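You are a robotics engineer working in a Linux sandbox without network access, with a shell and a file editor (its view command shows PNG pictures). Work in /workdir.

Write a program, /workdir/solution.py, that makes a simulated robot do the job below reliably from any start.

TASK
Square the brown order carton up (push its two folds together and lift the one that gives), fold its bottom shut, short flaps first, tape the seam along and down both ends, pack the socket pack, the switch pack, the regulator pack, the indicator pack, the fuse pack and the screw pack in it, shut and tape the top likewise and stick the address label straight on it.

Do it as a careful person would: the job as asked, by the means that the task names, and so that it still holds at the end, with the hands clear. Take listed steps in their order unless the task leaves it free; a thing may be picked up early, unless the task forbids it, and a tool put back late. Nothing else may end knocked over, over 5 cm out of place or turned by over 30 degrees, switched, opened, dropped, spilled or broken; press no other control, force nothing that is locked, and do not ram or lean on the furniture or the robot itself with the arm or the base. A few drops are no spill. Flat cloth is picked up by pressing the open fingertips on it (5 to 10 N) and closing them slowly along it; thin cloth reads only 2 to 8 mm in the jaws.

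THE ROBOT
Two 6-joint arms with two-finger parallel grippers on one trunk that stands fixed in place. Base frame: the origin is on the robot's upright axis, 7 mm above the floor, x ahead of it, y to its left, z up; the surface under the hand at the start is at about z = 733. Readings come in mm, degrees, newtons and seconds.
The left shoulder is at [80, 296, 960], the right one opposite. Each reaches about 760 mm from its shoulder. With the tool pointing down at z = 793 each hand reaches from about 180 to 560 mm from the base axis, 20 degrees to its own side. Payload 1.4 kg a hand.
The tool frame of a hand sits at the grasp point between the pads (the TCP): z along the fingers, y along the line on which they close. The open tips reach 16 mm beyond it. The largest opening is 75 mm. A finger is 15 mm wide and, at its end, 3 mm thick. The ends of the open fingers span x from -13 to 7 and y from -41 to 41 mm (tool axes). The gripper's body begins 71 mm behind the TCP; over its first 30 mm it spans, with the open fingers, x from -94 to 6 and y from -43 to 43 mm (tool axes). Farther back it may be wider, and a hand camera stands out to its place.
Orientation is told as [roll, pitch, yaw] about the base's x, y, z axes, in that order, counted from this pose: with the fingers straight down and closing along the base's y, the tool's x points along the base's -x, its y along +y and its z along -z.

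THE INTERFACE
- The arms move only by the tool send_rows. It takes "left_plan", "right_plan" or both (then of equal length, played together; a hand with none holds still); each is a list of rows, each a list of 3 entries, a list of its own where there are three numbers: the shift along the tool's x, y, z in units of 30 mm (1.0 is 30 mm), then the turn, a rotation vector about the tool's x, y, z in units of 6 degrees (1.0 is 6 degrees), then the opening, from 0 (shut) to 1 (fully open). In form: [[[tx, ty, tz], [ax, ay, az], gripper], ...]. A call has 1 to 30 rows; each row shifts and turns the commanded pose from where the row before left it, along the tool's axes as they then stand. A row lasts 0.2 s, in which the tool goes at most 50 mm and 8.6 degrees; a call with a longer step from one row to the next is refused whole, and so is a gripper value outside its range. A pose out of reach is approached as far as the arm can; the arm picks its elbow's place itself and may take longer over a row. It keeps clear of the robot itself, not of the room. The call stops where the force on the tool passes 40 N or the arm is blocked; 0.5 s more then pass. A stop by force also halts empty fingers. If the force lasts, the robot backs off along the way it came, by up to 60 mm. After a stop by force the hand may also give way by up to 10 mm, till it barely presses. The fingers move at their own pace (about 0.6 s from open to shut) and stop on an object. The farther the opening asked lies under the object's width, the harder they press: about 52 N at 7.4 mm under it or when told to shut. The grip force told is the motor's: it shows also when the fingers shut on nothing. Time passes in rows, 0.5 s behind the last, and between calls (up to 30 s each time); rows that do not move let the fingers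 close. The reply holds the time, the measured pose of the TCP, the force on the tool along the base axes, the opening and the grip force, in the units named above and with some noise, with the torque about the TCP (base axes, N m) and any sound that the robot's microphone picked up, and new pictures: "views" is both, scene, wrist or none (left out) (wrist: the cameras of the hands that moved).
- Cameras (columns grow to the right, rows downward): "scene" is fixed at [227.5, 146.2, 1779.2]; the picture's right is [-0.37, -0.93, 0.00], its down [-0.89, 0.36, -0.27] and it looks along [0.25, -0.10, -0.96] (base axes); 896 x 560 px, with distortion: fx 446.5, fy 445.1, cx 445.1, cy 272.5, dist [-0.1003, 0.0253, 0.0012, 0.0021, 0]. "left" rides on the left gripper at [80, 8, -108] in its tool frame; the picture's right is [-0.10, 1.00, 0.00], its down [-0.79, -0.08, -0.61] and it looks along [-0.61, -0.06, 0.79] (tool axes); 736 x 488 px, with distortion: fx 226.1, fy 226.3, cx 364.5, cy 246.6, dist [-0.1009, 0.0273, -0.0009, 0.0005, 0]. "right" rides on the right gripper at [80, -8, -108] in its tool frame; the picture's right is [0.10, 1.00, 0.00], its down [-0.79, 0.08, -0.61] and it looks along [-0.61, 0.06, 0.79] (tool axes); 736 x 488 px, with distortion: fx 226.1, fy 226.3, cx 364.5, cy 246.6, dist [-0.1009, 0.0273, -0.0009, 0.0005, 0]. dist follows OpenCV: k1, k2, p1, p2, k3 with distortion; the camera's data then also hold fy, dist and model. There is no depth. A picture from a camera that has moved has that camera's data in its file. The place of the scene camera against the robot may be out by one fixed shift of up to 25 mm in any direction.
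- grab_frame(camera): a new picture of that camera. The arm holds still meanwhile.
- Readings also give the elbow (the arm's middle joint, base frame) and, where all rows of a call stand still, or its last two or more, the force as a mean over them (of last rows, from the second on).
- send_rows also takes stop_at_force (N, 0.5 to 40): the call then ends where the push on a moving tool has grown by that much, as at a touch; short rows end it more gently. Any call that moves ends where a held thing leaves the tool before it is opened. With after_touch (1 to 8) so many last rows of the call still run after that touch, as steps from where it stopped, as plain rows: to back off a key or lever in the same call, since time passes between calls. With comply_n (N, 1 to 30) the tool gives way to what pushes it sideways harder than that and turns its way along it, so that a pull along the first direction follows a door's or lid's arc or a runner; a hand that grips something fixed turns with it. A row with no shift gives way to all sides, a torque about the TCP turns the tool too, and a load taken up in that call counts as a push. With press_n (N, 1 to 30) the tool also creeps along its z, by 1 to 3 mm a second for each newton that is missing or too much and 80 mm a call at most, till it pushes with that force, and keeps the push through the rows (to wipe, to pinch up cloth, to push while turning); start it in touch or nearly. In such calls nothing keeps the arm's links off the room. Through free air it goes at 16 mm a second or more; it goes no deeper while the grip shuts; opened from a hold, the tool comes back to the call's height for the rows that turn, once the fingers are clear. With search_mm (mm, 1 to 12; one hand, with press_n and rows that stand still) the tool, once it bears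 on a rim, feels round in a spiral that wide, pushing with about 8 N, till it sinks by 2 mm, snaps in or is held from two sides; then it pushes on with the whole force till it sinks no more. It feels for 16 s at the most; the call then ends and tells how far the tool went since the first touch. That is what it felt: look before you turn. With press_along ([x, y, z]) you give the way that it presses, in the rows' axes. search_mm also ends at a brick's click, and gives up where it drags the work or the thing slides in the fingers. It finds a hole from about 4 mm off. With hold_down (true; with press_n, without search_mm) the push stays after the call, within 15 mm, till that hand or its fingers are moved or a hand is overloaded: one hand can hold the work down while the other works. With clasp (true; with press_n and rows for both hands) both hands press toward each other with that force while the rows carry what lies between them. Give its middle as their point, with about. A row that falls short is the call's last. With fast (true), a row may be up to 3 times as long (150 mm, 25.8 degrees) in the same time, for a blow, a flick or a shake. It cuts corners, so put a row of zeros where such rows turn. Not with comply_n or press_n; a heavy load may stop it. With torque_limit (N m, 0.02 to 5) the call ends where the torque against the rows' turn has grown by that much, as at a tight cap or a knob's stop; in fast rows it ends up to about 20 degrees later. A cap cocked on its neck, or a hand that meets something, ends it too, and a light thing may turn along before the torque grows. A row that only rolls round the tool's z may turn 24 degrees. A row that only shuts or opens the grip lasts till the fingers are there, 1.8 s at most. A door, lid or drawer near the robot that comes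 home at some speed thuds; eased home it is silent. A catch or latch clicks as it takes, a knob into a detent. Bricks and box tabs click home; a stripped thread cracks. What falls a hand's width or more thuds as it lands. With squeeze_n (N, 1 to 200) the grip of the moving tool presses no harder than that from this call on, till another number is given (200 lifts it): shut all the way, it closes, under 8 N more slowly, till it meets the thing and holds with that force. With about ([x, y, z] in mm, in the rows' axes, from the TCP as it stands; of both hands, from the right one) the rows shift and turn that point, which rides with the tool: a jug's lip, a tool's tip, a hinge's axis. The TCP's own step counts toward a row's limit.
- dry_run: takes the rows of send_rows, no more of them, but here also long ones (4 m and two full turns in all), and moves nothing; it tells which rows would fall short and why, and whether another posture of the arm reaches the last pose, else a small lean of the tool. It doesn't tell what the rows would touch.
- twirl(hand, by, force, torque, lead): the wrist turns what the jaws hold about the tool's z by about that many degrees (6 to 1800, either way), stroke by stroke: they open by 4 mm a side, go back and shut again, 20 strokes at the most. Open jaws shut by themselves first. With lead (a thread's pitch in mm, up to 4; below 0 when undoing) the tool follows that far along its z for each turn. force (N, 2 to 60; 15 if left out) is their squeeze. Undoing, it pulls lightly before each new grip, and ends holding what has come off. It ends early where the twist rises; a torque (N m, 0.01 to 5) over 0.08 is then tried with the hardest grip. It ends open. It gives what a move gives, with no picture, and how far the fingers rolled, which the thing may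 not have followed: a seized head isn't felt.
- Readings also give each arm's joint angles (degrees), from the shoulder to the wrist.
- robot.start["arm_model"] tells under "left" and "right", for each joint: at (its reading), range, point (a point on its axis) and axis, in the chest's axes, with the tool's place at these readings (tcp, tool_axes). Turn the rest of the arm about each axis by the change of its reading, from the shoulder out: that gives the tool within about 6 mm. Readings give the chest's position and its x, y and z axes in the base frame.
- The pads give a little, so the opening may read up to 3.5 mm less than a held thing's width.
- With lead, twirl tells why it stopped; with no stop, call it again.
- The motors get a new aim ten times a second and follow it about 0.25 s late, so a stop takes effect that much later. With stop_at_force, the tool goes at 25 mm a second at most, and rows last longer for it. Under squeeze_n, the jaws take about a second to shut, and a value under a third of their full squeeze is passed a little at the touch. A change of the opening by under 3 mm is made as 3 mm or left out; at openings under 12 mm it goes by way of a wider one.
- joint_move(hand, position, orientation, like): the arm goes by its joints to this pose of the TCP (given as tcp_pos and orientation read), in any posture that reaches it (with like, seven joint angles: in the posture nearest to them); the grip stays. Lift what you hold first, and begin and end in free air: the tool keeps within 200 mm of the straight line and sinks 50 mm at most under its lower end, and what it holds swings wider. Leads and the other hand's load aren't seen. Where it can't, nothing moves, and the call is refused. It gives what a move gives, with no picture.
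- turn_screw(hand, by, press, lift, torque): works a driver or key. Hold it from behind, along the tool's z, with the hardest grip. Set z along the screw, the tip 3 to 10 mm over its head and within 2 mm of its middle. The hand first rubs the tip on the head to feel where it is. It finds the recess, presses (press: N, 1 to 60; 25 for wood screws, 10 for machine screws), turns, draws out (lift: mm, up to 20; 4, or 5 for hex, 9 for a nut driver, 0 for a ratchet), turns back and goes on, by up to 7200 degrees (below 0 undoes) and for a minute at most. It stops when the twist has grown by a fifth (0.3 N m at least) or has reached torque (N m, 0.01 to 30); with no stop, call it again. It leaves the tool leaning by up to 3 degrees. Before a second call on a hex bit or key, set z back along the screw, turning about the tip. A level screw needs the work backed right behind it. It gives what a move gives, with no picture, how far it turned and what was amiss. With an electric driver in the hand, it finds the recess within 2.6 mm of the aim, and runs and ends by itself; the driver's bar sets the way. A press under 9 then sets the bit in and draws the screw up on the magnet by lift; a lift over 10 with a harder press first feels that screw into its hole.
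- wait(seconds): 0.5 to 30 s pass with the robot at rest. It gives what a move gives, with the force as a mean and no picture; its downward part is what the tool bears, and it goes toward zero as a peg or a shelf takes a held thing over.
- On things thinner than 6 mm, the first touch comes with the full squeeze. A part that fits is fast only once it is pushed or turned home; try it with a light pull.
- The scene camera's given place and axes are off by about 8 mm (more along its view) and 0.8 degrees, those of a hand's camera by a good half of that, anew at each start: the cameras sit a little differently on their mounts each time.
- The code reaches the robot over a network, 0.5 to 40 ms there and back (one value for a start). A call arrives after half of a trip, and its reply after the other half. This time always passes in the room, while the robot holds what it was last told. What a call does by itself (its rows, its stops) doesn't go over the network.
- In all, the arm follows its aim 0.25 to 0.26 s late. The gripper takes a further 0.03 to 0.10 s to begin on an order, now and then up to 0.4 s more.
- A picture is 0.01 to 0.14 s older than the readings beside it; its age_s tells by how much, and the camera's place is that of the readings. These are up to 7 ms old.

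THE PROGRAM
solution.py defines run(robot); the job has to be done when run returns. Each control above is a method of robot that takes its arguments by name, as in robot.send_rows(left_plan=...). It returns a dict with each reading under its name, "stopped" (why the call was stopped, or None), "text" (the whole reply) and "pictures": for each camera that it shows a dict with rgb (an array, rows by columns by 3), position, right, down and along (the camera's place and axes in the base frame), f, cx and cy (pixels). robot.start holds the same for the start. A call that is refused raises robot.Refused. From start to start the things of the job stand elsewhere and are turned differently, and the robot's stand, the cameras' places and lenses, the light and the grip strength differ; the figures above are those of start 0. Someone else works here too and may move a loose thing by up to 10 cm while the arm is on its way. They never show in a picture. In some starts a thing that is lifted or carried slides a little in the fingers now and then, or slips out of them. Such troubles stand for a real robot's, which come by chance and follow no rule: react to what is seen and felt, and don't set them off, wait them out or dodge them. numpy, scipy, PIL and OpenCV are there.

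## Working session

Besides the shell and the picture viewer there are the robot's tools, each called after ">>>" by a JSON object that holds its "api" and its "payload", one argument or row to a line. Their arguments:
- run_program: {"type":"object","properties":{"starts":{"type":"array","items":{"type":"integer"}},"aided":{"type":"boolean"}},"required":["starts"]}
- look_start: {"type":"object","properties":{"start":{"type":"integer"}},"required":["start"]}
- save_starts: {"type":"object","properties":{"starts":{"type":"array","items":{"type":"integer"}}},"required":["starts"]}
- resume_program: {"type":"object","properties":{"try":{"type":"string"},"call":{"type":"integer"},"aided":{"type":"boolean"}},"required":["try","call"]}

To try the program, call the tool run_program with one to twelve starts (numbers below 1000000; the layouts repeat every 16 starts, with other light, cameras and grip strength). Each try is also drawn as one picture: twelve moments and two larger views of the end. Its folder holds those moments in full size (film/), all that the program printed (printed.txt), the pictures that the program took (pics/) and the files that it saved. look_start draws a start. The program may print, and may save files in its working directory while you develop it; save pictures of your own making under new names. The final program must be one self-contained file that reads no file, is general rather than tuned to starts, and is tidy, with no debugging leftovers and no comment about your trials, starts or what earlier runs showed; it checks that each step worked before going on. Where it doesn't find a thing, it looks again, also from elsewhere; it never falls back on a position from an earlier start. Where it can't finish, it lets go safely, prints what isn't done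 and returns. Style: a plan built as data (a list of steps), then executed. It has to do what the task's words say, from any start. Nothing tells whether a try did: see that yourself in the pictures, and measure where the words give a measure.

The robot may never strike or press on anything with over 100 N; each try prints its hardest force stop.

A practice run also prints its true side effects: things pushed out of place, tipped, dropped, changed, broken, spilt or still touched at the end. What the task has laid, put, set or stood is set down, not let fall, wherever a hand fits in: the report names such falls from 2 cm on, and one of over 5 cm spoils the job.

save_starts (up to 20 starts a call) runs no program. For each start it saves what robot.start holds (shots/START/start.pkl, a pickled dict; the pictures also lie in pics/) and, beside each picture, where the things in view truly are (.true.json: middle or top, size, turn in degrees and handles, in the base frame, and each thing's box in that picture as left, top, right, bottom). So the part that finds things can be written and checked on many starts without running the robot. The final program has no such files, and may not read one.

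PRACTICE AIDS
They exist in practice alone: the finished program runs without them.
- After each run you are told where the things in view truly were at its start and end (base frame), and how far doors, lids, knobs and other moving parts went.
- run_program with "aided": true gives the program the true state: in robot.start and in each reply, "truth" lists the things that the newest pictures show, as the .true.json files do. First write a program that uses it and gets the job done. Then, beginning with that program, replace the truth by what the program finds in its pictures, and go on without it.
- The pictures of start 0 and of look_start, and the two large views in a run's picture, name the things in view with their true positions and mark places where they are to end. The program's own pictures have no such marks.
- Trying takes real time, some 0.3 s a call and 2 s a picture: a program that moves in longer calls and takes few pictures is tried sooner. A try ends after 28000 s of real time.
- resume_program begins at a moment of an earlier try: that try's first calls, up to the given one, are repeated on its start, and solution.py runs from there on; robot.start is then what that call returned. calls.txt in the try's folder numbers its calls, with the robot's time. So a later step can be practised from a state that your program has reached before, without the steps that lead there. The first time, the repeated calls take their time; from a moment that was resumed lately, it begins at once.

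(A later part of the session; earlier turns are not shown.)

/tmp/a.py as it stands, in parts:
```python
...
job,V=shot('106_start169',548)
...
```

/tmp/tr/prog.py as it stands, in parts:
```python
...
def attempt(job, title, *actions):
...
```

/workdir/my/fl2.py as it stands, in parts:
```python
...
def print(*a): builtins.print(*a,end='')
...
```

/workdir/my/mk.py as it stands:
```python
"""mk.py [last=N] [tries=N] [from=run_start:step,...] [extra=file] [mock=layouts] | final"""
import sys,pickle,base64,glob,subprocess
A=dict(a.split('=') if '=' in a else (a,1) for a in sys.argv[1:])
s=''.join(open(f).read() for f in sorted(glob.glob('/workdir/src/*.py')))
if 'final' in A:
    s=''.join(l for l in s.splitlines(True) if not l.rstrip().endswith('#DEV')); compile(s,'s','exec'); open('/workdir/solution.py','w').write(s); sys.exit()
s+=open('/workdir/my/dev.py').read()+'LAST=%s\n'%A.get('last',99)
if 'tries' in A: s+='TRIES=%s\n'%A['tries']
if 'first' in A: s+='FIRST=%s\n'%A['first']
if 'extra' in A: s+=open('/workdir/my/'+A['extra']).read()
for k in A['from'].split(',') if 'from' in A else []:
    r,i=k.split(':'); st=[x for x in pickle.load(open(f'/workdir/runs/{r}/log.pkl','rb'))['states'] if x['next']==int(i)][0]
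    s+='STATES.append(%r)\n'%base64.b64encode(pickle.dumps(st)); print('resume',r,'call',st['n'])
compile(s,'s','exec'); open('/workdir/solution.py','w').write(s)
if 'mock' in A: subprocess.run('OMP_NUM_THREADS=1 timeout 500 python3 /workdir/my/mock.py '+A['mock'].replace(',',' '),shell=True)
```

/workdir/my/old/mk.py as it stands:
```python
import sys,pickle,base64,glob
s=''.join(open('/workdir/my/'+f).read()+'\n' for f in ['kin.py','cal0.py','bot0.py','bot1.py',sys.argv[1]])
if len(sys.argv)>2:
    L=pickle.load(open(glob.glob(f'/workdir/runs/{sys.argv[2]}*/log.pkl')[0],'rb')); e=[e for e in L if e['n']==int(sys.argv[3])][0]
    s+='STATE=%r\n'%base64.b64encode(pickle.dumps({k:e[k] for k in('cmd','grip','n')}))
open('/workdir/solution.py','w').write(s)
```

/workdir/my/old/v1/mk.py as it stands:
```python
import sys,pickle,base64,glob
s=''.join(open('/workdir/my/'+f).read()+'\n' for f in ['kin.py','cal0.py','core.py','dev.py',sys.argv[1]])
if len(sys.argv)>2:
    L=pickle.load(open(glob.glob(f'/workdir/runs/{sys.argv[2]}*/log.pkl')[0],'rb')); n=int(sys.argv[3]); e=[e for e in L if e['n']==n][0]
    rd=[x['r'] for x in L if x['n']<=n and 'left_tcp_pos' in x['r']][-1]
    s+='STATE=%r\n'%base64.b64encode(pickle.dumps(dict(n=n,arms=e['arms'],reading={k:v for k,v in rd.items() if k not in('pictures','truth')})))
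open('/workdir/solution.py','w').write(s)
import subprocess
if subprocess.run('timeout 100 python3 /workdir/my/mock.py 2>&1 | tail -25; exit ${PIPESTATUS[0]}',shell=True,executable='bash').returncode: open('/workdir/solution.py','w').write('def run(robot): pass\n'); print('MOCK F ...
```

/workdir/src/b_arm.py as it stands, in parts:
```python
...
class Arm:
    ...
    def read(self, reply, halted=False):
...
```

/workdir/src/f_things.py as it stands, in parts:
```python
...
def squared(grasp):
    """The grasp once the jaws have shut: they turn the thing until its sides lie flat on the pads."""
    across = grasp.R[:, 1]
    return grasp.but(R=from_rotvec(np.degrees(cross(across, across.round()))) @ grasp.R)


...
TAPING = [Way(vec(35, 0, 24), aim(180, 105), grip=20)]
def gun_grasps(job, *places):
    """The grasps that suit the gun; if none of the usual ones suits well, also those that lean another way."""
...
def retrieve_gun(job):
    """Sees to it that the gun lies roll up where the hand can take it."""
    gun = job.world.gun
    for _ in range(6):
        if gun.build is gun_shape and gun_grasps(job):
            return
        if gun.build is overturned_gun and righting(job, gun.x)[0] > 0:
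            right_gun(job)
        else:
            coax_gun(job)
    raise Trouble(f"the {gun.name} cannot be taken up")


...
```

View /workdir/my/m.png

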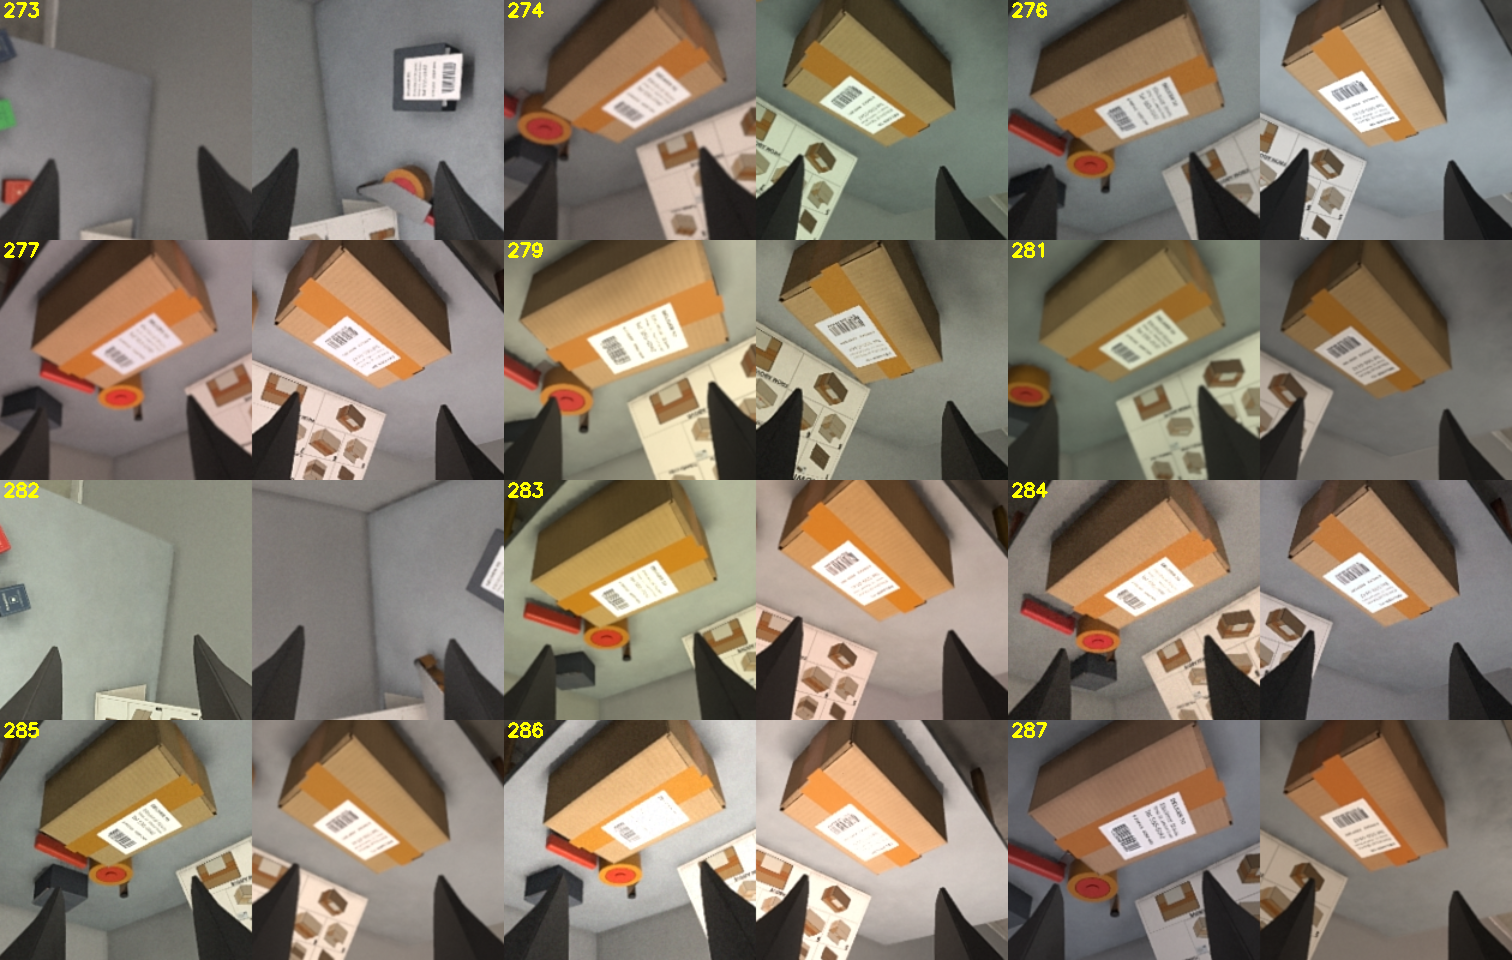

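```bash
cd /workdir && cat my/dev.py; ls runs | tail -30; sed -n '228,240p' runs/126_start282/calls.txt; sed -n '383,395p' runs/126_start273/calls.txt; cat runs/126_start282/printed.txt | cut -c1-200; cat runs/126_start273/printed.txt | cut -c1-200
```

```text
# ======== dev wrapper
import builtins, pickle, base64, io, time, resource, types
np.set_printoptions(precision=0,suppress=True,linewidth=200,formatter={'float':lambda v:'%.0f'%v})
VERBOSE=False
_out=open('out.txt','w'); _tr=open('trace.txt','w')
def print(*a): builtins.print(SPY.n,*a,file=_out,flush=True); builtins.print(SPY.n,*a,file=_tr,flush=True)
def trace(tag,*a): builtins.print(SPY.n,'    ',tag,*['%.1f'%v for v in a],angles(),file=_tr,flush=True)
def peek(job,*hands): job.shoot(*hands)
def snap(job): job.call('send_rows',left_plan=[[[0,0,0],[0,0,0],job.left.grip/75]],views='scene'); SPY.log.append(dict(n=SPY.n,truth=now()))
class Spy:
    def __init__(s,robot): s.robot=robot; s.n=0; s.start=s.last=robot.start; s.Refused=robot.Refused; s.T={t['name']:t for t in robot.start.get('truth') or []}; s.log=[]; s.job=None; s.pic=0
    def __getattr__(s,name):
        def call(**kw):
            r=getattr(s.robot,name)(**kw); s.n+=1; s.last=r
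            extra=[l[:150] for l in r['text'].split('\n') if l and not l.startswith(('time','left_','right_','chest','truth','pictures','stops so far')) and 'joints allow' not in l and len(l)<400 and '.png' not in l]
            if extra and all(l.startswith('heard: rip') for l in extra): trace(str(extra))
            elif extra and not r.get('pictures'): print('  >>',extra)
            for t in r.get('truth') or []: s.T[t['name']]=t
            return r
        return call
def now(): return {t['name']:t for t in SPY.last.get('truth') or []}
def angles():
    return ' '.join(''.join(w[0] for w in n.split()[3:5])+'%d'%round(t['now']) for n,t in sorted(now().items(),key=lambda k:k[0][::-1]) if 'now' in t and abs(t['now'])>1.5 and 'back wall' not in n and 'right wall' not in n)
def walls():
    T=now(); g=lambda n:vec(*T.get('brown order carton '+n,{}).get('centre',(0,0,0)))
    d=g('left top flap')-g('left wall'); return '%s %s turn %d'%(g('left wall'),g('right wall'),bearing((d[0],-d[2])))
def tpose(T,thing):
    t=T.get({'carton':'brown order carton','tape gun':'red tape gun','label feeder':'address label'}.get(thing.name,thing.name))
    if t is None: return None
    c,y=vec(*t['centre']),t['yaw']
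    if thing.name=='carton': return vec(*(c+heading(y+90)*(0,76.75,28.5,-76.75)[thing.world.stance])[:2],y+90)
    if thing.name=='tape gun': return vec(*(c-rot(EZ,y)@vec(93,18.5,0))[:2],y)
    return vec(*c[:2],y+90*(thing.name=='label feeder'))
def togauge(p,g): return vec(*(rot(EZ,g[2])[:2,:2]@(p[:2]-(450,100))+(450,100)+g[:2]),p[2]+g[2])
def gauge(W,T):
    th=[t for t in W.packs+[W.carton,W.feeder] if tpose(T,t) is not None]; A=np.array([tpose(T,t) for t in th]); B=np.array([t.x[:2] for t in th])
    g=solve(lambda g:(np.array([togauge(a,g)[:2] for a in A])-B).ravel(),vec(*np.median(B-A[:,:2],0),0),vec(30,30,2),3,6)[0]
    return vec(*g,W.level-T['socket pack']['foot_top_z'][0])
def terr(thing,T):
    p=tpose(T,thing); g=getattr(thing.world,'gauge',None)
    if p is None or g is None: return ''
    if thing.holder:
        o,A=thing.pose(); t=T[{'tape gun':'red tape gun'}.get(thing.name,thing.name)]; c=vec(*togauge(vec(*t['centre']),g)[:2],t['centre'][2]+g[3])
        return 'held err %s'%((o+A@(vec(93,18.5,29) if thing.name=='tape gun' else thing.weight[1])-c)@A)
    e=thing.x[:3]-togauge(p,g); e[2]=wrap(e[2],180); return 'err %s'%e
def note(world,thing,before,fit):
    e=terr(thing,now()); d=(thing.x-before)[:3]
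    line=('   see',thing.name.split()[0],thing.x,'d',d,'%.2f'%fit,e,angles() if thing.name=='carton' else 'STANDS %s'%(size_of(thing),) if thing in world.packs and stands(thing) else '')
    big=fit<.35 and not thing.holder or abs(d).max()>12 or (e and max(abs(int(v)) for v in e[e.index('[')+1:-1].split())>5)
    print(*line) if big else builtins.print(SPY.n,*line,file=_tr,flush=True)
class _P(pickle.Pickler):
    def persistent_id(s,o):
        if isinstance(o,Spy): return 'SPY'
        if isinstance(o,(type,types.FunctionType)) and o is not partial and globals().get(o.__name__) is o: return o.__name__
class _U(pickle.Unpickler):
    def persistent_load(s,k): return globals()[k]
def dumps(o): f=io.BytesIO(); _P(f).dump(o); return f.getvalue()
def loads(b): return _U(io.BytesIO(b)).load()
def _pictures(job,hands,old=Rig.pictures):
    P=old(job,hands); heard,job.heard=job.heard,''
    SPY.log.append(dict(n=SPY.n,job=dumps(job),truth=now(),pictures={h:{k:v for k,v in p.items() if k!='rgb'} for h,p in P.items()})); job.heard=heard
    return P
Rig.pictures=_pictures
STATES=[]; LAST=99; FIRST=None
def before(job,i): pass
def after(job): pass
def run(robot):
    global SPY
    SPY=Spy(robot); plan=make_plan(); first=0; t0=time.time(); saved=[]
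    if STATES:
        st=min((pickle.loads(base64.b64decode(s)) for s in STATES),key=lambda s:abs(s['time']-robot.start['time'])+sum(abs(s['tcp'][h]-robot.start[h+'_tcp_pos']).max() for h in HANDS))
        job,first,SPY.n=loads(st['job']),st['next'] if FIRST is None else FIRST,st['n']
        print('resumed',round(st['time']-robot.start['time'],1),[st['tcp'][h]-robot.start[h+'_tcp_pos'] for h in HANDS])
        for a in job.arm.values(): a.read(robot.start)
        J=Job(SPY)
        for o,n in [(job,J),(job.world,J.world)]+[(a,b) for a in job.world.packs+job.world.things for b in J.world.things if a.name==b.name]:
            for k,v in vars(n).items(): vars(o).setdefault(k,v)
    else: job=Job(SPY)
    SPY.job=job
    try:
        for i,step in list(enumerate(plan))[first:LAST+1]:
            SPY.step=i; print('==',i,step[0],'t%d real %d'%(SPY.last['time'],time.time()-t0)); before(job,i)
            if not carry_out(job,step): print('FAILED'); return
            if i==0 and SPY.T:
                W=job.world; W.gauge=gauge(W,SPY.T); print('  gauge',W.gauge,'corner',W.corner,'station',job.station,*[terr(t,SPY.T)[4:] for t in W.things])
            job.heard=''; saved.append(dict(job=dumps(job),next=i+1,n=SPY.n,time=SPY.last['time'],tcp={h:a.told[0] for h,a in job.arm.items()}))
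        after(job)
    except SystemExit: pass
    finally:
        print('== end t%d real %d'%(SPY.last['time'],time.time()-t0)); pickle.dump(dict(states=saved,shots=SPY.log),open('log.pkl','wb'))
125_start265
125_start268
125_start271
126_start273
126_start274
126_start276
126_start277
126_start279
126_start281
126_start282
126_start283
126_start284
126_start285
126_start286
126_start287
127_start273
127_start282
127_start283
129_start288
129_start289
129_start291
129_start294
129_start296
129_start297
129_start298
129_start300
130_start289
130_start291
130_start298
130_start300
228 535.9 s send_rows
229 536.7 s send_rows
230 538.4 s send_rows
231 539.4 s send_rows
232 540.3 s send_rows
233 541.2 s send_rows
234 544.0 s send_rows
235 544.7 s send_rows
236 545.4 s send_rows
237 546.1 s joint_move
238 546.9 s joint_move
239 549.2 s send_rows
240 549.9 s send_rows
383 800.9 s send_rows
384 801.8 s send_rows
385 808.4 s send_rows
386 811.9 s send_rows
387 814.3 s send_rows
388 816.9 s send_rows
389 822.7 s send_rows
390 823.5 s send_rows
391 824.8 s send_rows
392 825.6 s joint_move
393 826.4 s joint_move
394 828.8 s send_rows
395 829.5 s send_rows
move the packs aside: the indicator pack lies elsewhere now
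tape the bottom seam: stopped in row 10 (right hand): the held thing left the tool; the commanded pose is now the measured one
tape the bottom seam: the tape gun is nowhere to be seen
tape the bottom seam: the tape gun is nowhere to be seen
tape the bottom seam: the tape gun is nowhere to be seen
tape the bottom seam: the tape gun is nowhere to be seen
tape the bottom seam: the tape gun is nowhere to be seen
Not done: tape the bottom seam; set the carton straight; tip the carton on its side; stand the carton on its bottom; pack the socket pack; pack the switch pack; pack the regulator pack; pack the indic
tape the bottom seam: stopped in row 3 (right hand): the held thing left the tool; the commanded pose is now the measured one
tape the bottom seam: stopped in row 27 (right hand): the held thing left the tool; the commanded pose is now the measured one
tape the bottom seam: the tape gun is nowhere to be seen
tape the bottom seam: the tape gun is nowhere to be seen
tape the bottom seam: the tape gun is nowhere to be seen
tape the bottom seam: the tape gun is nowhere to be seen
Not done: tape the bottom seam; set the carton straight; tip the carton on its side; stand the carton on its bottom; pack the socket pack; pack the switch pack; pack the regulator pack; pack the indic
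```

```bash
cd /workdir && cat src/b_arm.py; cat my/x_drop.py
```

```text
# ---------------------------------------------------------------- soft-arm control

STIFFNESS = np.radians([80, 80, 80, 10, 10, 10])    # N m a degree
FRICTION = vec(.28, .62, .56, .5, .45, .4)          # degrees of lag that move a joint
FLEX = vec(.04, .04, .04, .1, .1, .1)               # share of the lag that no encoder sees
# Joint offsets, sag of joints 2 to 5, shift and tilt of the arm's foot, shift and turn of its camera.
TRIM = np.concatenate([np.zeros(6), (.04, .05, .6, .9), np.zeros(11)])
TRIM_SPREAD = vec(1, 1, 1, 5, 2, 4, .1, .1, .3, .3, 4, 4, 4, 1, 1, 5, 5, 5, .4, .4, .4)
# Balls (x, y, z, radius in the tool's axes) that fill a finger, and the gripper's body with its camera.
FINGER = np.array([(0, 1, 11, 4), (-8, 4, -10, 9), (-8, 14, -50, 14), (-42, 14, -45, 14), (-78, 14, -62, 14)])
PALM = np.array([(x, y, -84, 19) for x in (-12, -44, -76) for y in (-25, 25)]
                + [(-44, 0, -125, 30), (82, 0, -112, 16), (52, 0, -118, 14)])
TIP_BALLS, WRIST_BALL = 4, 2 * len(FINGER) + len(PALM)
ARM_BALLS = WRIST_BALL + 11


class Trouble(Exception):
    """A step did not do what it was meant to."""


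def balls(hand, q, width=0):
    """Balls that fill the fingers, the gripper's body, the wrist, the forearm and the upper arm."""
    p, R, (_, root, elbow, cuff, wrist, _), axes = chain(hand, q)
    finger = FINGER + (0, width / 2, 0, 0)
    local = np.vstack([np.hstack([finger, finger * (1, -1, 1, 1)]).reshape(-1, 4), PALM])
    arm = [(*wrist, 31), (*(wrist + 62 * SIDE[hand] * axes[4]), 34), (*cuff, 42)]
    arm += [(*(cuff + (elbow - cuff) * t), 38) for t in (.25, .5, .75)]
    arm += [(*(elbow + (root - elbow) * t), 55) for t in (0, .2, .4, .6, .8)]
    return np.vstack([np.column_stack([p + local[:, :3] @ R.T, local[:, 3]]), arm])


def apart(a, b):
    """The least gap between two sets of balls."""
    return (np.linalg.norm(a[:, None, :3] - b[:, :3], axis=-1) - a[:, 3:] - b[:, 3]).min()


class Scene:
    """Convex solids that the arms have to keep clear of."""

    def __init__(self, solids):
        normals, offsets = zip(*map(faces, solids))
        self.normals, self.offsets = np.vstack(normals), np.concatenate(offsets)
        self.firsts = np.cumsum([0, *map(len, offsets)])[:-1]

    def rooms(self, spheres):
        """The gap between the balls and each solid."""
        beyond = np.maximum.reduceat(spheres[:, :3] @ self.normals.T - self.offsets, self.firsts, 1)
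        return (beyond - spheres[:, 3:]).min(0)

    def room(self, spheres):
        return self.rooms(spheres).min()


# The trunk; and the trunk, the mast and the shoulders with the margin that the robot keeps from them.
BODY = block(-100, 145, -425, 425, 600, 890)
GUARD = Scene([BODY, block(-100, 167, -435, 435, 600, 862), prism(disc(-38, 0, 35, 8), 600, 1800),
               *(prism(disc(*shoulder(hand)[:2], 70, 8), 600, 1025) for hand in HANDS)])


class Way:
    """A goal for a hand: its point `at` lies on `point` and pushes there with `force`."""

    def __init__(self, point, R, at=NOTHING, grip=None, force=NOTHING):
        self.point, self.R, self.at, self.grip, self.force = point, R, at, grip, force
        self.p = point - R @ at

    def but(self, shift=NOTHING, **changes):
        return Way(**{**dict(point=self.point + shift, R=self.R, at=self.at, grip=self.grip, force=self.force),
                      **changes})

    def on(self, origin, axes):
        """The same goal, taken as given in a thing's own axes, for that thing at this pose."""
        return Way(origin + axes @ self.point, axes @ self.R, self.at, self.grip, axes @ self.force)

    def toward(self, other, t):
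        start = self.p + self.R @ other.at
        return Way(start + (other.point - start) * t, from_rotvec(rotvec(other.R @ self.R.T) * t) @ self.R,
                   other.at, other.grip, self.force + (other.force - self.force) * t)


def listed(route):
    return route if isinstance(route, list) else [route]


class Arm:
    """Turns readings into true places, and true goals and pushes into commands."""

    def __init__(self, hand, reply):
        self.hand, self.trim, self.lead = hand, TRIM.copy(), np.zeros(6)
        self.unload()
        self.read(reply, True)
        self.grip = min(75, self.width)

    def unload(self):
        """The load is a weight and its place in the tool's axes; the cargo is the balls that fill what is held."""
        self.load, self.cargo = (0, NOTHING), np.zeros((0, 4))

    def read(self, reply, halted=False):
        self.reading = {"position": reply[self.hand + "_tcp_pos"], "orientation": reply[self.hand + "_orientation"],
                        "like": reply[self.hand + "_joint angles"]}
        self.told = vec(*self.reading["position"]), from_rpy(self.reading["orientation"])
        self.width = reply[self.hand + "_grip_width"]
        if halted:
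            self.sent = self.told
        q = ik(self.hand, *self.told)
        self.lag = ik(self.hand, *self.sent) - q
        self.q = q - FLEX * self.lag
        if halted:
            self.rest()

    def rest(self):
        self.goal, self.q_goal = self.posture(self.q), self.q

    def made_up(self, q, p, R, sense):
        """The robot makes up for a wrist offset by a shift of the tool, as far as a small change of the joints can."""
        change = ik(self.hand, p + sense * 3.6 * self.trim[3] * EX, R) - q
        return q + change / max(1, abs(change).max() / 7.8)

    def place(self, q):
        trim, foot = self.trim, shoulder(self.hand)
        q = q + trim[:6] + vec(0, *trim[6:10], 0) * gravity(self.hand, q)
        p, R = fk(self.hand, self.made_up(q, *fk(self.hand, q), 1))
        lean = from_rotvec(vec(*trim[13:15], 0))
        return foot + trim[10:13] + lean @ (p - foot), lean @ R

    def joints(self, way):
        trim, foot = self.trim, shoulder(self.hand)
        lean = from_rotvec(vec(*trim[13:15], 0))
        pose = foot + lean.T @ (way.p - foot - trim[10:13]), lean.T @ way.R
        q = self.made_up(ik(self.hand, *pose), *pose, -1) - trim[:6]
        return q - vec(0, *trim[6:10], 0) * gravity(self.hand, q)

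    def posture(self, q, grip=None):
        return Way(*self.place(np.array(q, float)), grip=grip)

    def point(self, at=None):
        p, R = self.place(self.q)
        return p + R @ (self.goal.at if at is None else at)

    def balls(self, way):
        own = balls(self.hand, ik(self.hand, way.p, way.R), self.width if way.grip is None else way.grip)
        return np.vstack([own, np.column_stack([way.p + self.cargo[:, :3] @ way.R.T, self.cargo[:, 3]])])

    def leeway(self, q, grip):
        """How far the hand stays from where the robot would stop it for its own body's sake."""
        return GUARD.room(balls(self.hand, q, self.width if grip is None else grip)[:WRIST_BALL + 3])

    def slack(self, way):
        """How far the joints stay from their limits, and the hand from the body.
        The more there is to make up for, the farther the elbow has to stay from straight."""
        q, offset = self.joints(way), self.trim[3]
        q = np.array([q + self.strain(q, way), q, q + self.trim[:6], q - vec(0, 0, 8 * max(0, offset - 2), 0, 0, 0)])
        low = (q - Q_LOW) / (1, 1, max(2, -offset - 2), 1, 1, 1)
        return min(low.min(), (Q_MAX - q).min(), self.leeway(q[0], way.grip))

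    def strain(self, q, way):
        """How far the command has to lie beyond the goal to give its push and carry the load."""
        weight, middle = self.load
        torque = joint_torques(self.hand, q, way.force, way.at) + joint_torques(self.hand, q, EZ * weight, middle)
        return torque / STIFFNESS * (1 + FLEX)

    def aims(self, ways):
        aims = [ik(self.hand, *self.sent)]
        worst = (0,)  #DEV
        for way in ways:
            q = self.joints(way)
            self.lead = np.clip(self.lead + 3 * (q - self.q_goal), -FRICTION, FRICTION)
            self.q_goal, self.goal = q, way
            wanted = q + self.strain(q, way) + self.lead
            aims.append(np.clip(wanted, Q_LOW, Q_MAX))
            worst = max(worst, (abs(aims[-1] - wanted).max(), tuple(wanted.round()), tuple(way.point.round())))  #DEV
        if worst[0] > .5: print('  !limit', self.hand, *map(np.array, worst[1:]))  #DEV
        return aims

    def stride(self, qa, qb):
        """The length of a step, as a share of the longest row."""
        (p, R), (r, S) = fk(self.hand, qa), fk(self.hand, qb)
        return max(norm(p - r) / 46, angle(R, S) / 8)

    def row(self, q, grip):
        (p0, R0), (p, R) = self.sent, fk(self.hand, q)
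        self.sent = p, R
        self.grip = self.grip if grip is None else grip
        return [(R0.T @ (p - p0) / 30).tolist(), (rotvec(R0.T @ R) / 6).tolist(), float(np.clip(self.grip / 75, 0, 1))]

    def steps(self, a, b, speed, turn):
        strain = self.strain(self.joints(b), b) - self.strain(self.joints(a), a)
        far = max(norm(b.p - a.p), norm(b.point - a.p - a.R @ b.at))
        pushing = abs(strain / vec(1, 1, 1, 3, 3, 3)).max()
        return max(1, math.ceil(max(far / speed, angle(a.R, b.R) / turn) + pushing))

    def swing(self, route, speed, turn):
        path = []
        for a, b in zip([self.goal] + route, route):
            qa, qb = self.joints(a), self.joints(b)
            ways = [self.posture(q) for q in np.linspace(qa, qb, 13)]
            pace = max(max(norm(u.p - v.p) / speed, angle(u.R, v.R) / turn) for u, v in zip(ways, ways[1:]))
            path += [self.posture(q, b.grip) for q in np.linspace(qa, qb, math.ceil(12 * pace) + 1)[1:-1]] + [b]
        return [way.but(grip=None) if i < 2 and (way.grip or 0) > self.grip else way
                for i, way in enumerate(path[:-1])] + path[-1:]


class Rig:
    """Both arms together. Speeds are in millimetres and degrees a row."""

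    def __init__(self, robot):
        self.robot, self.heard = robot, ""
        self.arm = {hand: Arm(hand, robot.start) for hand in HANDS}
        self.left, self.right = self.arm.values()

    def play(self, paths, **options):
        count = max(map(len, paths.values()))
        paths = {hand: (path + path[-1:] * count)[:count] for hand, path in paths.items()}
        aims = {hand: self.arm[hand].aims(path) for hand, path in paths.items()}
        beats = []
        for i in range(count):
            stride = max(self.arm[hand].stride(q[i], q[i + 1]) for hand, q in aims.items())
            parts = 1 if stride < 1 else math.ceil(1.3 * stride)
            beats += [(i, (k + 1) / parts) for k in range(parts)]
        for first in range(0, len(beats), 30):
            reply = self.call("send_rows", **options, **{
                hand + "_plan": [self.arm[hand].row(q[i] + (q[i + 1] - q[i]) * t, paths[hand][i].grip)
                                 for i, t in beats[first:first + 30]] for hand, q in aims.items()})
        return reply

    def call(self, control, **arguments):
        try:
            reply = getattr(self.robot, control)(**arguments)
        except self.robot.Refused as refusal:
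            for arm in self.arm.values():
                arm.sent = arm.told
            raise Trouble(f"the robot refused a move: {refusal}") from None
        self.heard += "".join(line for line in reply["text"].splitlines() if line.startswith("heard"))
        stopped = reply["stopped"] or ("out of reach" in reply["text"] and "a pose was out of reach")
        for arm in self.arm.values():
            arm.read(reply, bool(stopped))
        if stopped:
            raise Trouble(stopped)
        return reply

    def straight(self, speed, turn, **routes):
        """Paths in straight legs through each hand's ways; the hands keep in step."""
        routes = {hand: [self.arm[hand].goal] + listed(route) for hand, route in routes.items()}
        paths = {hand: [] for hand in routes}
        for i in range(1, max(map(len, routes.values()))):
            legs = {hand: (route + route[-1:] * i)[i - 1:i + 1] for hand, route in routes.items()}
            count = max(self.arm[hand].steps(a, b, speed, turn) for hand, (a, b) in legs.items())
            for hand, (a, b) in legs.items():
                paths[hand] += [a.toward(b, (k + 1) / count) for k in range(count)]
        return paths

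    def move(self, speed=30, turn=6, **routes):
        self.play(self.straight(speed, turn, **routes))

    def swing(self, speed=38, turn=6.8, **routes):
        """By the joints, for long ways through free air."""
        self.play({hand: self.arm[hand].swing(listed(route), speed, turn) for hand, route in routes.items()})

    def jaws(self, hand, grip, rows=4, **options):
        self.play({hand: [self.arm[hand].goal.but(grip=grip)] * rows}, **options)

    def pictures(self, hands):
        return self.play({hand: [self.arm[hand].goal] for hand in hands}, views="wrist")["pictures"]

    def wait(self, seconds):
        self.call("wait", seconds=seconds)

    def anchor(self):
        """Rows are steps from the last command; this makes that command known again after a stop."""
        for hand, arm in self.arm.items():
            arm.sent = arm.told
            self.call("joint_move", hand=hand, **arm.reading)
# practice: lay the gun on its other side, then retrieve it
def overturn(job):
    W=job.world; gun=W.gun; arm=job.right; e,(grasp,ways)=righting(job,gun.x); print('ease',round(e),100*grasp.R[:,2])
    straddle(job,'right',gun,grasp.but(4*EZ)); job.jaws('right',0,8,squeeze_n=14); print('w',arm.width,SPY.last['right_finger_force'])
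    job.move(10,3,right=[w.but(force=4.5*EZ) for w in ways]); job.jaws('right',0,6,squeeze_n=200); peek(job,'right'); print('w',arm.width,SPY.last['right_finger_force'])
    gun.build,gun.holder,gun.source,gun.x=overturned_gun,arm,gun.x,np.zeros(3); gun.grasp=Way(PIVOT,aim(180,108),grip=20); reseat(gun)
    _,x=berth(job,'right',gun,[gun.grasp],TAPING,(72,84,96,264,276,288),30); put(job,gun,x)
_plan=make_plan
def look(job):
    let_go(job); gun=job.world.gun; print('LIES',gun.build.__name__,gun.x)
make_plan=lambda:[_plan()[0],('overturn',overturn),('look',look),('retrieve',park_gun)]
```

```bash
cd /workdir && cat > my/x_real.py <<'E'
# practice: go on from a moment at which the gun has just left the jaws
def before(job,i):
    if i==11:
        gun=job.world.gun
        for a in job.arm.values(): a.read(SPY.start,True); a.grip=min(75,a.width)
        gun.holder,gun.grasp,gun.source,gun.x=job.right,squared(TAPING[0]),gun.x,np.zeros(3)
        attempt(job,'x',let_go); print('LIES',gun.build.__name__,gun.x)
E
python3 my/mk.py from=127_start282:11 last=12 extra=x_real.py; grep -n joint_move runs/126_start273/calls.txt | head -5
```

```text
resume 127_start282 call 240
295:295 653.1 s joint_move
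296:296 653.9 s joint_move
392:392 825.6 s joint_move
393:393 826.4 s joint_move
414:414 876.3 s joint_move
```

>>> {"api": "resume_program", "payload": {
  "try": "126_start282",
  "call": 234,
  "aided": true
}}

```text
start 282: the program ran to its end; ended at 984 s after 211 calls; force stops 0; side effects: none; picture: runs/131_start282/film.png
truly, at the start (base frame, mm): brown order carton middle [489.0, 69.0, 736.0], turned -88.0 degrees; socket pack middle [602.0, 272.0, 756.0], turned 158.0 degrees; brown order carton inside top [442.0, 67.0, 813.0], turned -88.0 degrees; switch pack middle [410.0, 289.0, 756.0], turned -162.0 degrees; regulator pack middle [705.0, 265.0, 755.0], turned -99.0 degrees; indicator pack middle [496.0, 355.0, 748.0], turned 168.0 degrees; fuse pack middle [696.0, 123.0, 750.0], turned -18.0 degrees; screw pack middle [704.0, 338.0, 749.0], turned 59.0 degrees; address label middle [525.0, -463.0, 810.0], turned -125.0 degrees; brown order carton back bottom flap middle [404.0, -84.0, 745.0], turned to 0.0 degrees (shut 90.0, open 0.0); brown order carton front bottom flap middle [397.0, 65.0, 736.0], turned to 0.0 degrees (shut 90.0, open 0.0); brown order carton left bottom flap middle [400.0, 101.0, 743.0], turned to 0.0 degrees (shut 90.0, open 0.0); brown order carton back wall middle [495.0, -81.0, 745.0], turned to 178.0 degrees (shut 90.0, open 0.0); brown order carton left wall middle [487.0, 104.0, 743.0], turned to 2.0 degrees (shut 90.0, open 0.0); brown order carton back top flap middle [586.0, -77.0, 745.0], turned to 0.0 degrees (shut 90.0, open 0.0); brown order carton left top flap middle [575.0, 108.0, 743.0], turned to 0.0 degrees (shut 90.0, open 0.0)
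truly, at the end (base frame, mm): brown order carton middle [337.0, 11.0, 863.0], turned -87.0 degrees; socket pack middle [440.0, 615.0, 756.0], turned 129.0 degrees; brown order carton inside top [414.0, 15.0, 911.0], turned -87.0 degrees; switch pack middle [543.0, 454.0, 756.0], turned 108.0 degrees; regulator pack middle [380.0, 406.0, 755.0], turned -72.0 degrees; indicator pack middle [507.0, 559.0, 748.0], turned 120.0 degrees; fuse pack middle [392.0, 545.0, 750.0], turned 35.0 degrees; screw pack middle [441.0, 473.0, 749.0], turned 114.0 degrees; address label middle [525.0, -463.0, 810.0], turned -125.0 degrees; brown order carton left bottom flap middle [408.0, 85.0, 911.0], turned to 92.0 degrees (shut 90.0, open 0.0); brown order carton front bottom flap middle [375.0, 13.0, 916.0], turned to 90.3 degrees (shut 90.0, open 0.0); brown order carton right bottom flap middle [419.0, -62.0, 913.0], turned to 90.0 degrees (shut 90.0, open 0.0); brown order carton left wall middle [408.0, 123.0, 863.0], turned to 87.5 degrees (shut 90.0, open 0.0); brown order carton right wall middle [420.0, -100.0, 863.0], turned to 87.5 degrees (shut 90.0, open 0.0); brown order carton back bottom flap middle [452.0, 11.0, 916.0], turned to 90.3 degrees (shut 90.0, open 0.0); brown order carton back wall middle [491.0, 13.0, 863.0], turned to 92.5 degrees (shut 90.0, open 0.0)
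truly, parts that move: brown order carton back bottom flap turns from 90 (shut) to 0 (open) degrees: 0 at the start, 0 to 90.4 on the way, 90.3 at the end; brown order carton front bottom flap turns from 90 (shut) to 0 (open) degrees: 0 at the start, 0 to 90.4 on the way, 90.3 at the end; brown order carton left bottom flap turns from 90 (shut) to 0 (open) degrees: 0 at the start, 0 to 151.6 on the way, 92 at the end; brown order carton back wall turns from 90 (shut) to 0 (open) degrees: 178 at the start, 45 to 178 on the way, 92.5 at the end; brown order carton left wall turns from 90 (shut) to 0 (open) degrees: 2 at the start, 2 to 135 on the way, 87.5 at the end; brown order carton back top flap turns from 90 (shut) to 0 (open) degrees: 0 at the start, -0.2 to 6.1 on the way, 1.2 at the end; brown order carton left top flap turns from 90 (shut) to 0 (open) degrees: 0 at the start, 0 to 0 on the way, -0 at the end; brown order carton front top flap turns from 90 (shut) to 0 (open) degrees: 0 at the start, -2.2 to 0.8 on the way, 0.6 at the end
```

```bash
cd /workdir && cut -c1-190 runs/131_start282/out.txt | head -70
```

```text
240 resumed 15.5 [array([-2, 1, -16]), array([-314, 23, 12])]
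240 == 11 tape the bottom seam t544 real 0
252    see tape [742 -75 -87] d [128 57 -3] 0.48  
252    see socket [440 616 -49] d [12 -17 -1] 0.83 err [-1 0 2] 
252    see regulator [380 408 -73] d [-17 -4 -181] 0.79 err [-1 0 -1] 
252    see fuse [393 546 35] d [-0 5 -91] 0.79 err [-0 0 -0] 
252    see screw [441 474 114] d [5 -18 -3] 0.76 err [-1 0 0] 
252 LIES overturned_gun [742 -75 -87]
252   !coax [742 -75 -87] [-85 -85 0] 75
252   !ease right 6
255    see tape [743 -70 -88] d [1 5 -0] 0.33 err [35 3 2] 
260    see tape [671 -157 -92] d [13 -2 -4] 0.36 err [46 -1 -4] 
268   !ease right -3
268   !ease right -1
268   !ease right -4
268   !coax [666 -158 -89] [-69 -40 0] 75
270    see tape [672 -155 -92] d [5 4 -3] 0.37 err [46 1 -4] 
275    see tape [634 -175 -90] d [32 20 1] 0.37 err [46 -1 -3] 
283   !ease right -1
283   !ease right 0
283   !ease right -1
283   !ease right -2
283   !ease right -1
283   !coax [627 -175 -87] [-35 -20 0] 75
285    see tape [640 -178 -92] d [13 -3 -5] 0.43 err [52 -4 -5] 
293    see tape [621 -172 -84] d [29 20 4] 0.22 err [39 3 1] 
295    see tape [614 -177 -83] d [22 16 4] 0.59  
303   !ease right 0
303   !ease right 0
303   !ease right 0
303   !ease right 0
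303   !ease right -1
303   !ease right 3
303   !coax [616 -174 -83] [-35 -20 0] 75
305    see tape [621 -177 -85] d [5 -3 -1] 0.44 err [39 -2 0] 
309    see tape [591 -193 -82] d [4 5 2] 0.05 err [13 -14 -0] 
311    see tape [610 -177 -80] d [23 20 4] 0.62  
319   !ease right -1
319   !ease right 2
319   !ease right 2
319   !ease right 3
319   !ease right -1
319   !coax [612 -174 -80] [0 0 0] 75
319   !ease right -1
321    see tape [611 -180 -75] d [-1 -6 6] 0.42 err [34 -2 7] 
326    see tape [489 -267 -1] d [6 7 -1] 0.31 err [11 36 -2] 
336    see tape [477 -266 1] d [-2 2 1] 0.50 err [-1 37 0] 
342   !swung 0.27 [-9 0 32] 119.45660577061724 21.9 held err [2 -0 6]
345    down [-4 0 6] held err [-1 2 5]
349 tape the bottom seam: the tape gun cannot be taken up
361    see screw [441 474 -66] d [0 -0 -180] 0.76 err [-1 -0 0] 
366    took tape gun miss [-3 1 -2] width 21.9 held err [1 1 -3]
375    shut [-3 0 -1] lw88 bb90 lb92 rb90 fb90
432   >> ['heard: snap']
433    tape 18 4 True
438    down [-6 0 2] held err [2 2 1]
443 == 12 set the carton straight t956 real 436
447    see carton [438 -16 34 88 90 90 90 90] d [3 -3 1] 0.68 err [4 -6 0] lw88 bb90 lb92 rb90 fb90
451 == end t983 real 458
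```

```bash
cd /workdir && python3 - <<'E'
p='src/f_things.py'; s=open(p).read()
s=s.replace('''    for _ in range(6):
        if gun.build is gun_shape and gun_grasps(job):''','''    for _ in range(9):
        if gun.build is gun_shape and gun_grasps(job):''')
open(p,'w').write(s)
E
sed -n '280,296p' runs/126_start273/calls.txt | tr '\n' ';'; grep -E "== 1[012] " runs/127_start273/out.txt;  python3 my/mk.py from=127_start273:11 last=11 extra=x_real.py
```

```text
280 621.9 s send_rows;281 622.9 s send_rows;282 623.8 s send_rows;283 624.8 s send_rows;284 625.7 s send_rows;285 626.7 s send_rows;286 627.6 s send_rows;287 634.2 s send_rows;288 637.7 s send_rows;289 640.1 s send_rows;290 642.7 s send_rows;291 649.2 s send_rows;292 650.3 s send_rows;293 651.0 s send_rows;294 652.4 s send_rows;295 653.1 s joint_move;296 653.9 s joint_move;196 == 10 fold the long bottom flaps t473 real 513
218 == 11 tape the bottom seam t531 real 578
resume 127_start273 call 218
```

```bash
cd /workdir && sed -i 's/        attempt(job,.x.,let_go)/        job.taped=True; job.world.carton.x[6:]=90\n&/' my/x_real.py && cat my/x_real.py && python3 my/mk.py from=127_start273:11 last=11 extra=x_real.py
```

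```text
# practice: go on from a moment at which the gun has just left the jaws
def before(job,i):
    if i==11:
        gun=job.world.gun
        for a in job.arm.values(): a.read(SPY.start,True); a.grip=min(75,a.width)
        gun.holder,gun.grasp,gun.source,gun.x=job.right,squared(TAPING[0]),gun.x,np.zeros(3)
        job.taped=True; job.world.carton.x[6:]=90
        attempt(job,'x',let_go); print('LIES',gun.build.__name__,gun.x)
resume 127_start273 call 218
```

>>> {"api": "resume_program", "payload": {
  "try": "126_start273",
  "call": 389,
  "aided": true
}}

```text
start 273: the program ran to its end; ended at 1144 s after 136 calls; force stops 0; side effects: none; picture: runs/132_start273/film.png
truly, at the start (base frame, mm): brown order carton middle [482.0, 87.0, 745.0], turned -107.0 degrees; socket pack middle [334.0, 183.0, 765.0], turned -130.0 degrees; brown order carton inside top [437.0, 101.0, 822.0], turned -107.0 degrees; switch pack middle [494.0, 296.0, 765.0], turned -165.0 degrees; regulator pack middle [672.0, 69.0, 764.0], turned 118.0 degrees; indicator pack middle [610.0, 266.0, 757.0], turned -176.0 degrees; fuse pack middle [698.0, 334.0, 759.0], turned 173.0 degrees; screw pack middle [688.0, -26.0, 758.0], turned -125.0 degrees; address label middle [605.0, -518.0, 818.0], turned -98.0 degrees; brown order carton left bottom flap middle [408.0, 146.0, 751.0], turned to 0.0 degrees (shut 90.0, open 0.0); brown order carton front bottom flap middle [394.0, 114.0, 745.0], turned to 0.0 degrees (shut 90.0, open 0.0); brown order carton back bottom flap middle [350.0, -29.0, 754.0], turned to 0.0 degrees (shut 90.0, open 0.0); brown order carton back wall middle [438.0, -56.0, 754.0], turned to 178.0 degrees (shut 90.0, open 0.0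); brown order carton left wall middle [492.0, 121.0, 751.0], turned to 2.0 degrees (shut 90.0, open 0.0); brown order carton back top flap middle [525.0, -83.0, 754.0], turned to 0.0 degrees (shut 90.0, open 0.0); brown order carton left top flap middle [576.0, 95.0, 751.0], turned to 0.0 degrees (shut 90.0, open 0.0)
truly, at the end (base frame, mm): brown order carton middle [416.0, -74.0, 872.0], turned -32.0 degrees; socket pack middle [532.0, 449.0, 765.0], turned 108.0 degrees; brown order carton inside top [456.0, -9.0, 919.0], turned -32.0 degrees; switch pack middle [530.0, 570.0, 765.0], turned 119.0 degrees; regulator pack middle [389.0, 510.0, 764.0], turned 123.0 degrees; indicator pack middle [582.0, 299.0, 757.0], turned -94.0 degrees; fuse pack middle [450.0, 425.0, 759.0], turned -162.0 degrees; screw pack middle [370.0, 416.0, 758.0], turned -69.0 degrees; address label middle [605.0, -518.0, 818.0], turned -98.0 degrees
truly, parts that move: brown order carton left bottom flap turns from 90 (shut) to 0 (open) degrees: 0 at the start, 0 to 153.4 on the way, 93.2 at the end; brown order carton front bottom flap turns from 90 (shut) to 0 (open) degrees: 0 at the start, 0 to 90.4 on the way, 90.3 at the end; brown order carton back bottom flap turns from 90 (shut) to 0 (open) degrees: 0 at the start, 0 to 90.4 on the way, 90.3 at the end; brown order carton back wall turns from 90 (shut) to 0 (open) degrees: 178 at the start, 45 to 178 on the way, 92.6 at the end; brown order carton left wall turns from 90 (shut) to 0 (open) degrees: 2 at the start, 2 to 135 on the way, 87.4 at the end; brown order carton back top flap turns from 90 (shut) to 0 (open) degrees: 0 at the start, 0 to 1 on the way, 0.6 at the end; brown order carton left top flap turns from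 90 (shut) to 0 (open) degrees: 0 at the start, 0 to 0 on the way, -0 at the end; brown order carton front top flap turns from 90 (shut) to 0 (open) degrees: 0 at the start, 0 to 1.8 on the way, 0.6 at the end
```

```bash
cd /workdir && cut -c1-190 runs/132_start273/out.txt | grep -v '!ease' | head -70
```

```text
218 resumed -290.9 [array([-84, -256, 37]), array([-105, 206, 98])]
218 == 11 tape the bottom seam t822 real 0
230    see tape [611 -206 -30] d [190 67 57] 0.36  
230    see socket [532 453 -71] d [18 -49 -5] 0.79 err [1 2 1] 
230    see switch [528 572 -60] d [111 65 -90] 0.73 err [-1 1 1] 
230    see regulator [386 512 -55] d [44 136 -70] 0.65 err [-2 1 2] 
230    see fuse [449 428 18] d [20 8 -90] 0.74 err [0 2 0] 
230    see screw [369 418 -69] d [33 -82 -195] 0.67 err [-0 0 -0] 
230 LIES overturned_gun [611 -206 -30]
230   !coax [611 -206 -30] [-80 0 0] 15
232    see tape [611 -205 -30] d [1 0 -0] 0.37 err [23 28 -0] 
237    see tape [559 -212 -31] d [28 -6 -1] 0.35 err [39 19 -1] 
245    see tape [536 -199 151] d [-23 13 182] 0.56  
245   !coax [536 -199 151] [-0 -40 0] -45
247    see tape [535 -200 152] d [-1 -1 1] 0.12  
249    see tape [541 -204 -29] d [5 -5 -180] 0.54  
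249 tape the bottom seam: the tape gun lies elsewhere now
263    see tape [542 -199 -30] d [1 4 0] 0.54 err [22 32 0] 
266   >> ['stopped in row 30 (right hand): the held thing left the tool; the commanded pose is now the measured one']
266 tape the bottom seam: stopped in row 30 (right hand): the held thing left the tool; the commanded pose is now the measured one
278    see tape [406 -108 -48] d [-135 90 -18] 0.08  
278    see indicator [581 301 -93] d [-0 -1 -181] 0.55 err [-0 0 1] 
280    see tape [542 -199 -30] d [0 0 0] 0.00 err [148 -75 3] 
282    see tape [556 -209 -30] d [14 -10 0] 0.07 err [170 -70 2] 
288    see tape [394 -125 -39] d [-148 74 -10] 0.12  
288 tape the bottom seam: the tape gun is nowhere to be seen
300    see tape [393 -126 -39] d [-149 73 -9] 0.10  
302    see tape [542 -199 -30] d [0 0 0] 0.00 err [157 -58 -2] 
304    see tape [560 -222 -21] d [18 -24 9] 0.08 err [174 -82 7] 
310    see tape [395 -124 -37] d [-146 74 -7] 0.14  
310 tape the bottom seam: the tape gun is nowhere to be seen
322    see tape [392 -126 -36] d [-149 72 -6] 0.10  
324    see tape [542 -199 -30] d [0 0 0] 0.00 err [156 -59 -3] 
326    see tape [533 -209 -26] d [-9 -10 4] 0.04 err [146 -71 1] 
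332    see tape [395 -122 -35] d [-146 76 -5] 0.14  
332 tape the bottom seam: the tape gun is nowhere to be seen
344    see tape [395 -121 -26] d [-146 78 4] 0.14  
346    see tape [542 -199 -30] d [0 0 0] 0.00 err [155 -62 -3] 
348    see tape [560 -216 -20] d [19 -17 10] 0.11 err [173 -79 7] 
354    see tape [465 -141 -7] d [-77 58 23] 0.15  
354 tape the bottom seam: the tape gun is nowhere to be seen
354 FAILED
354 == end t1143 real 308
```

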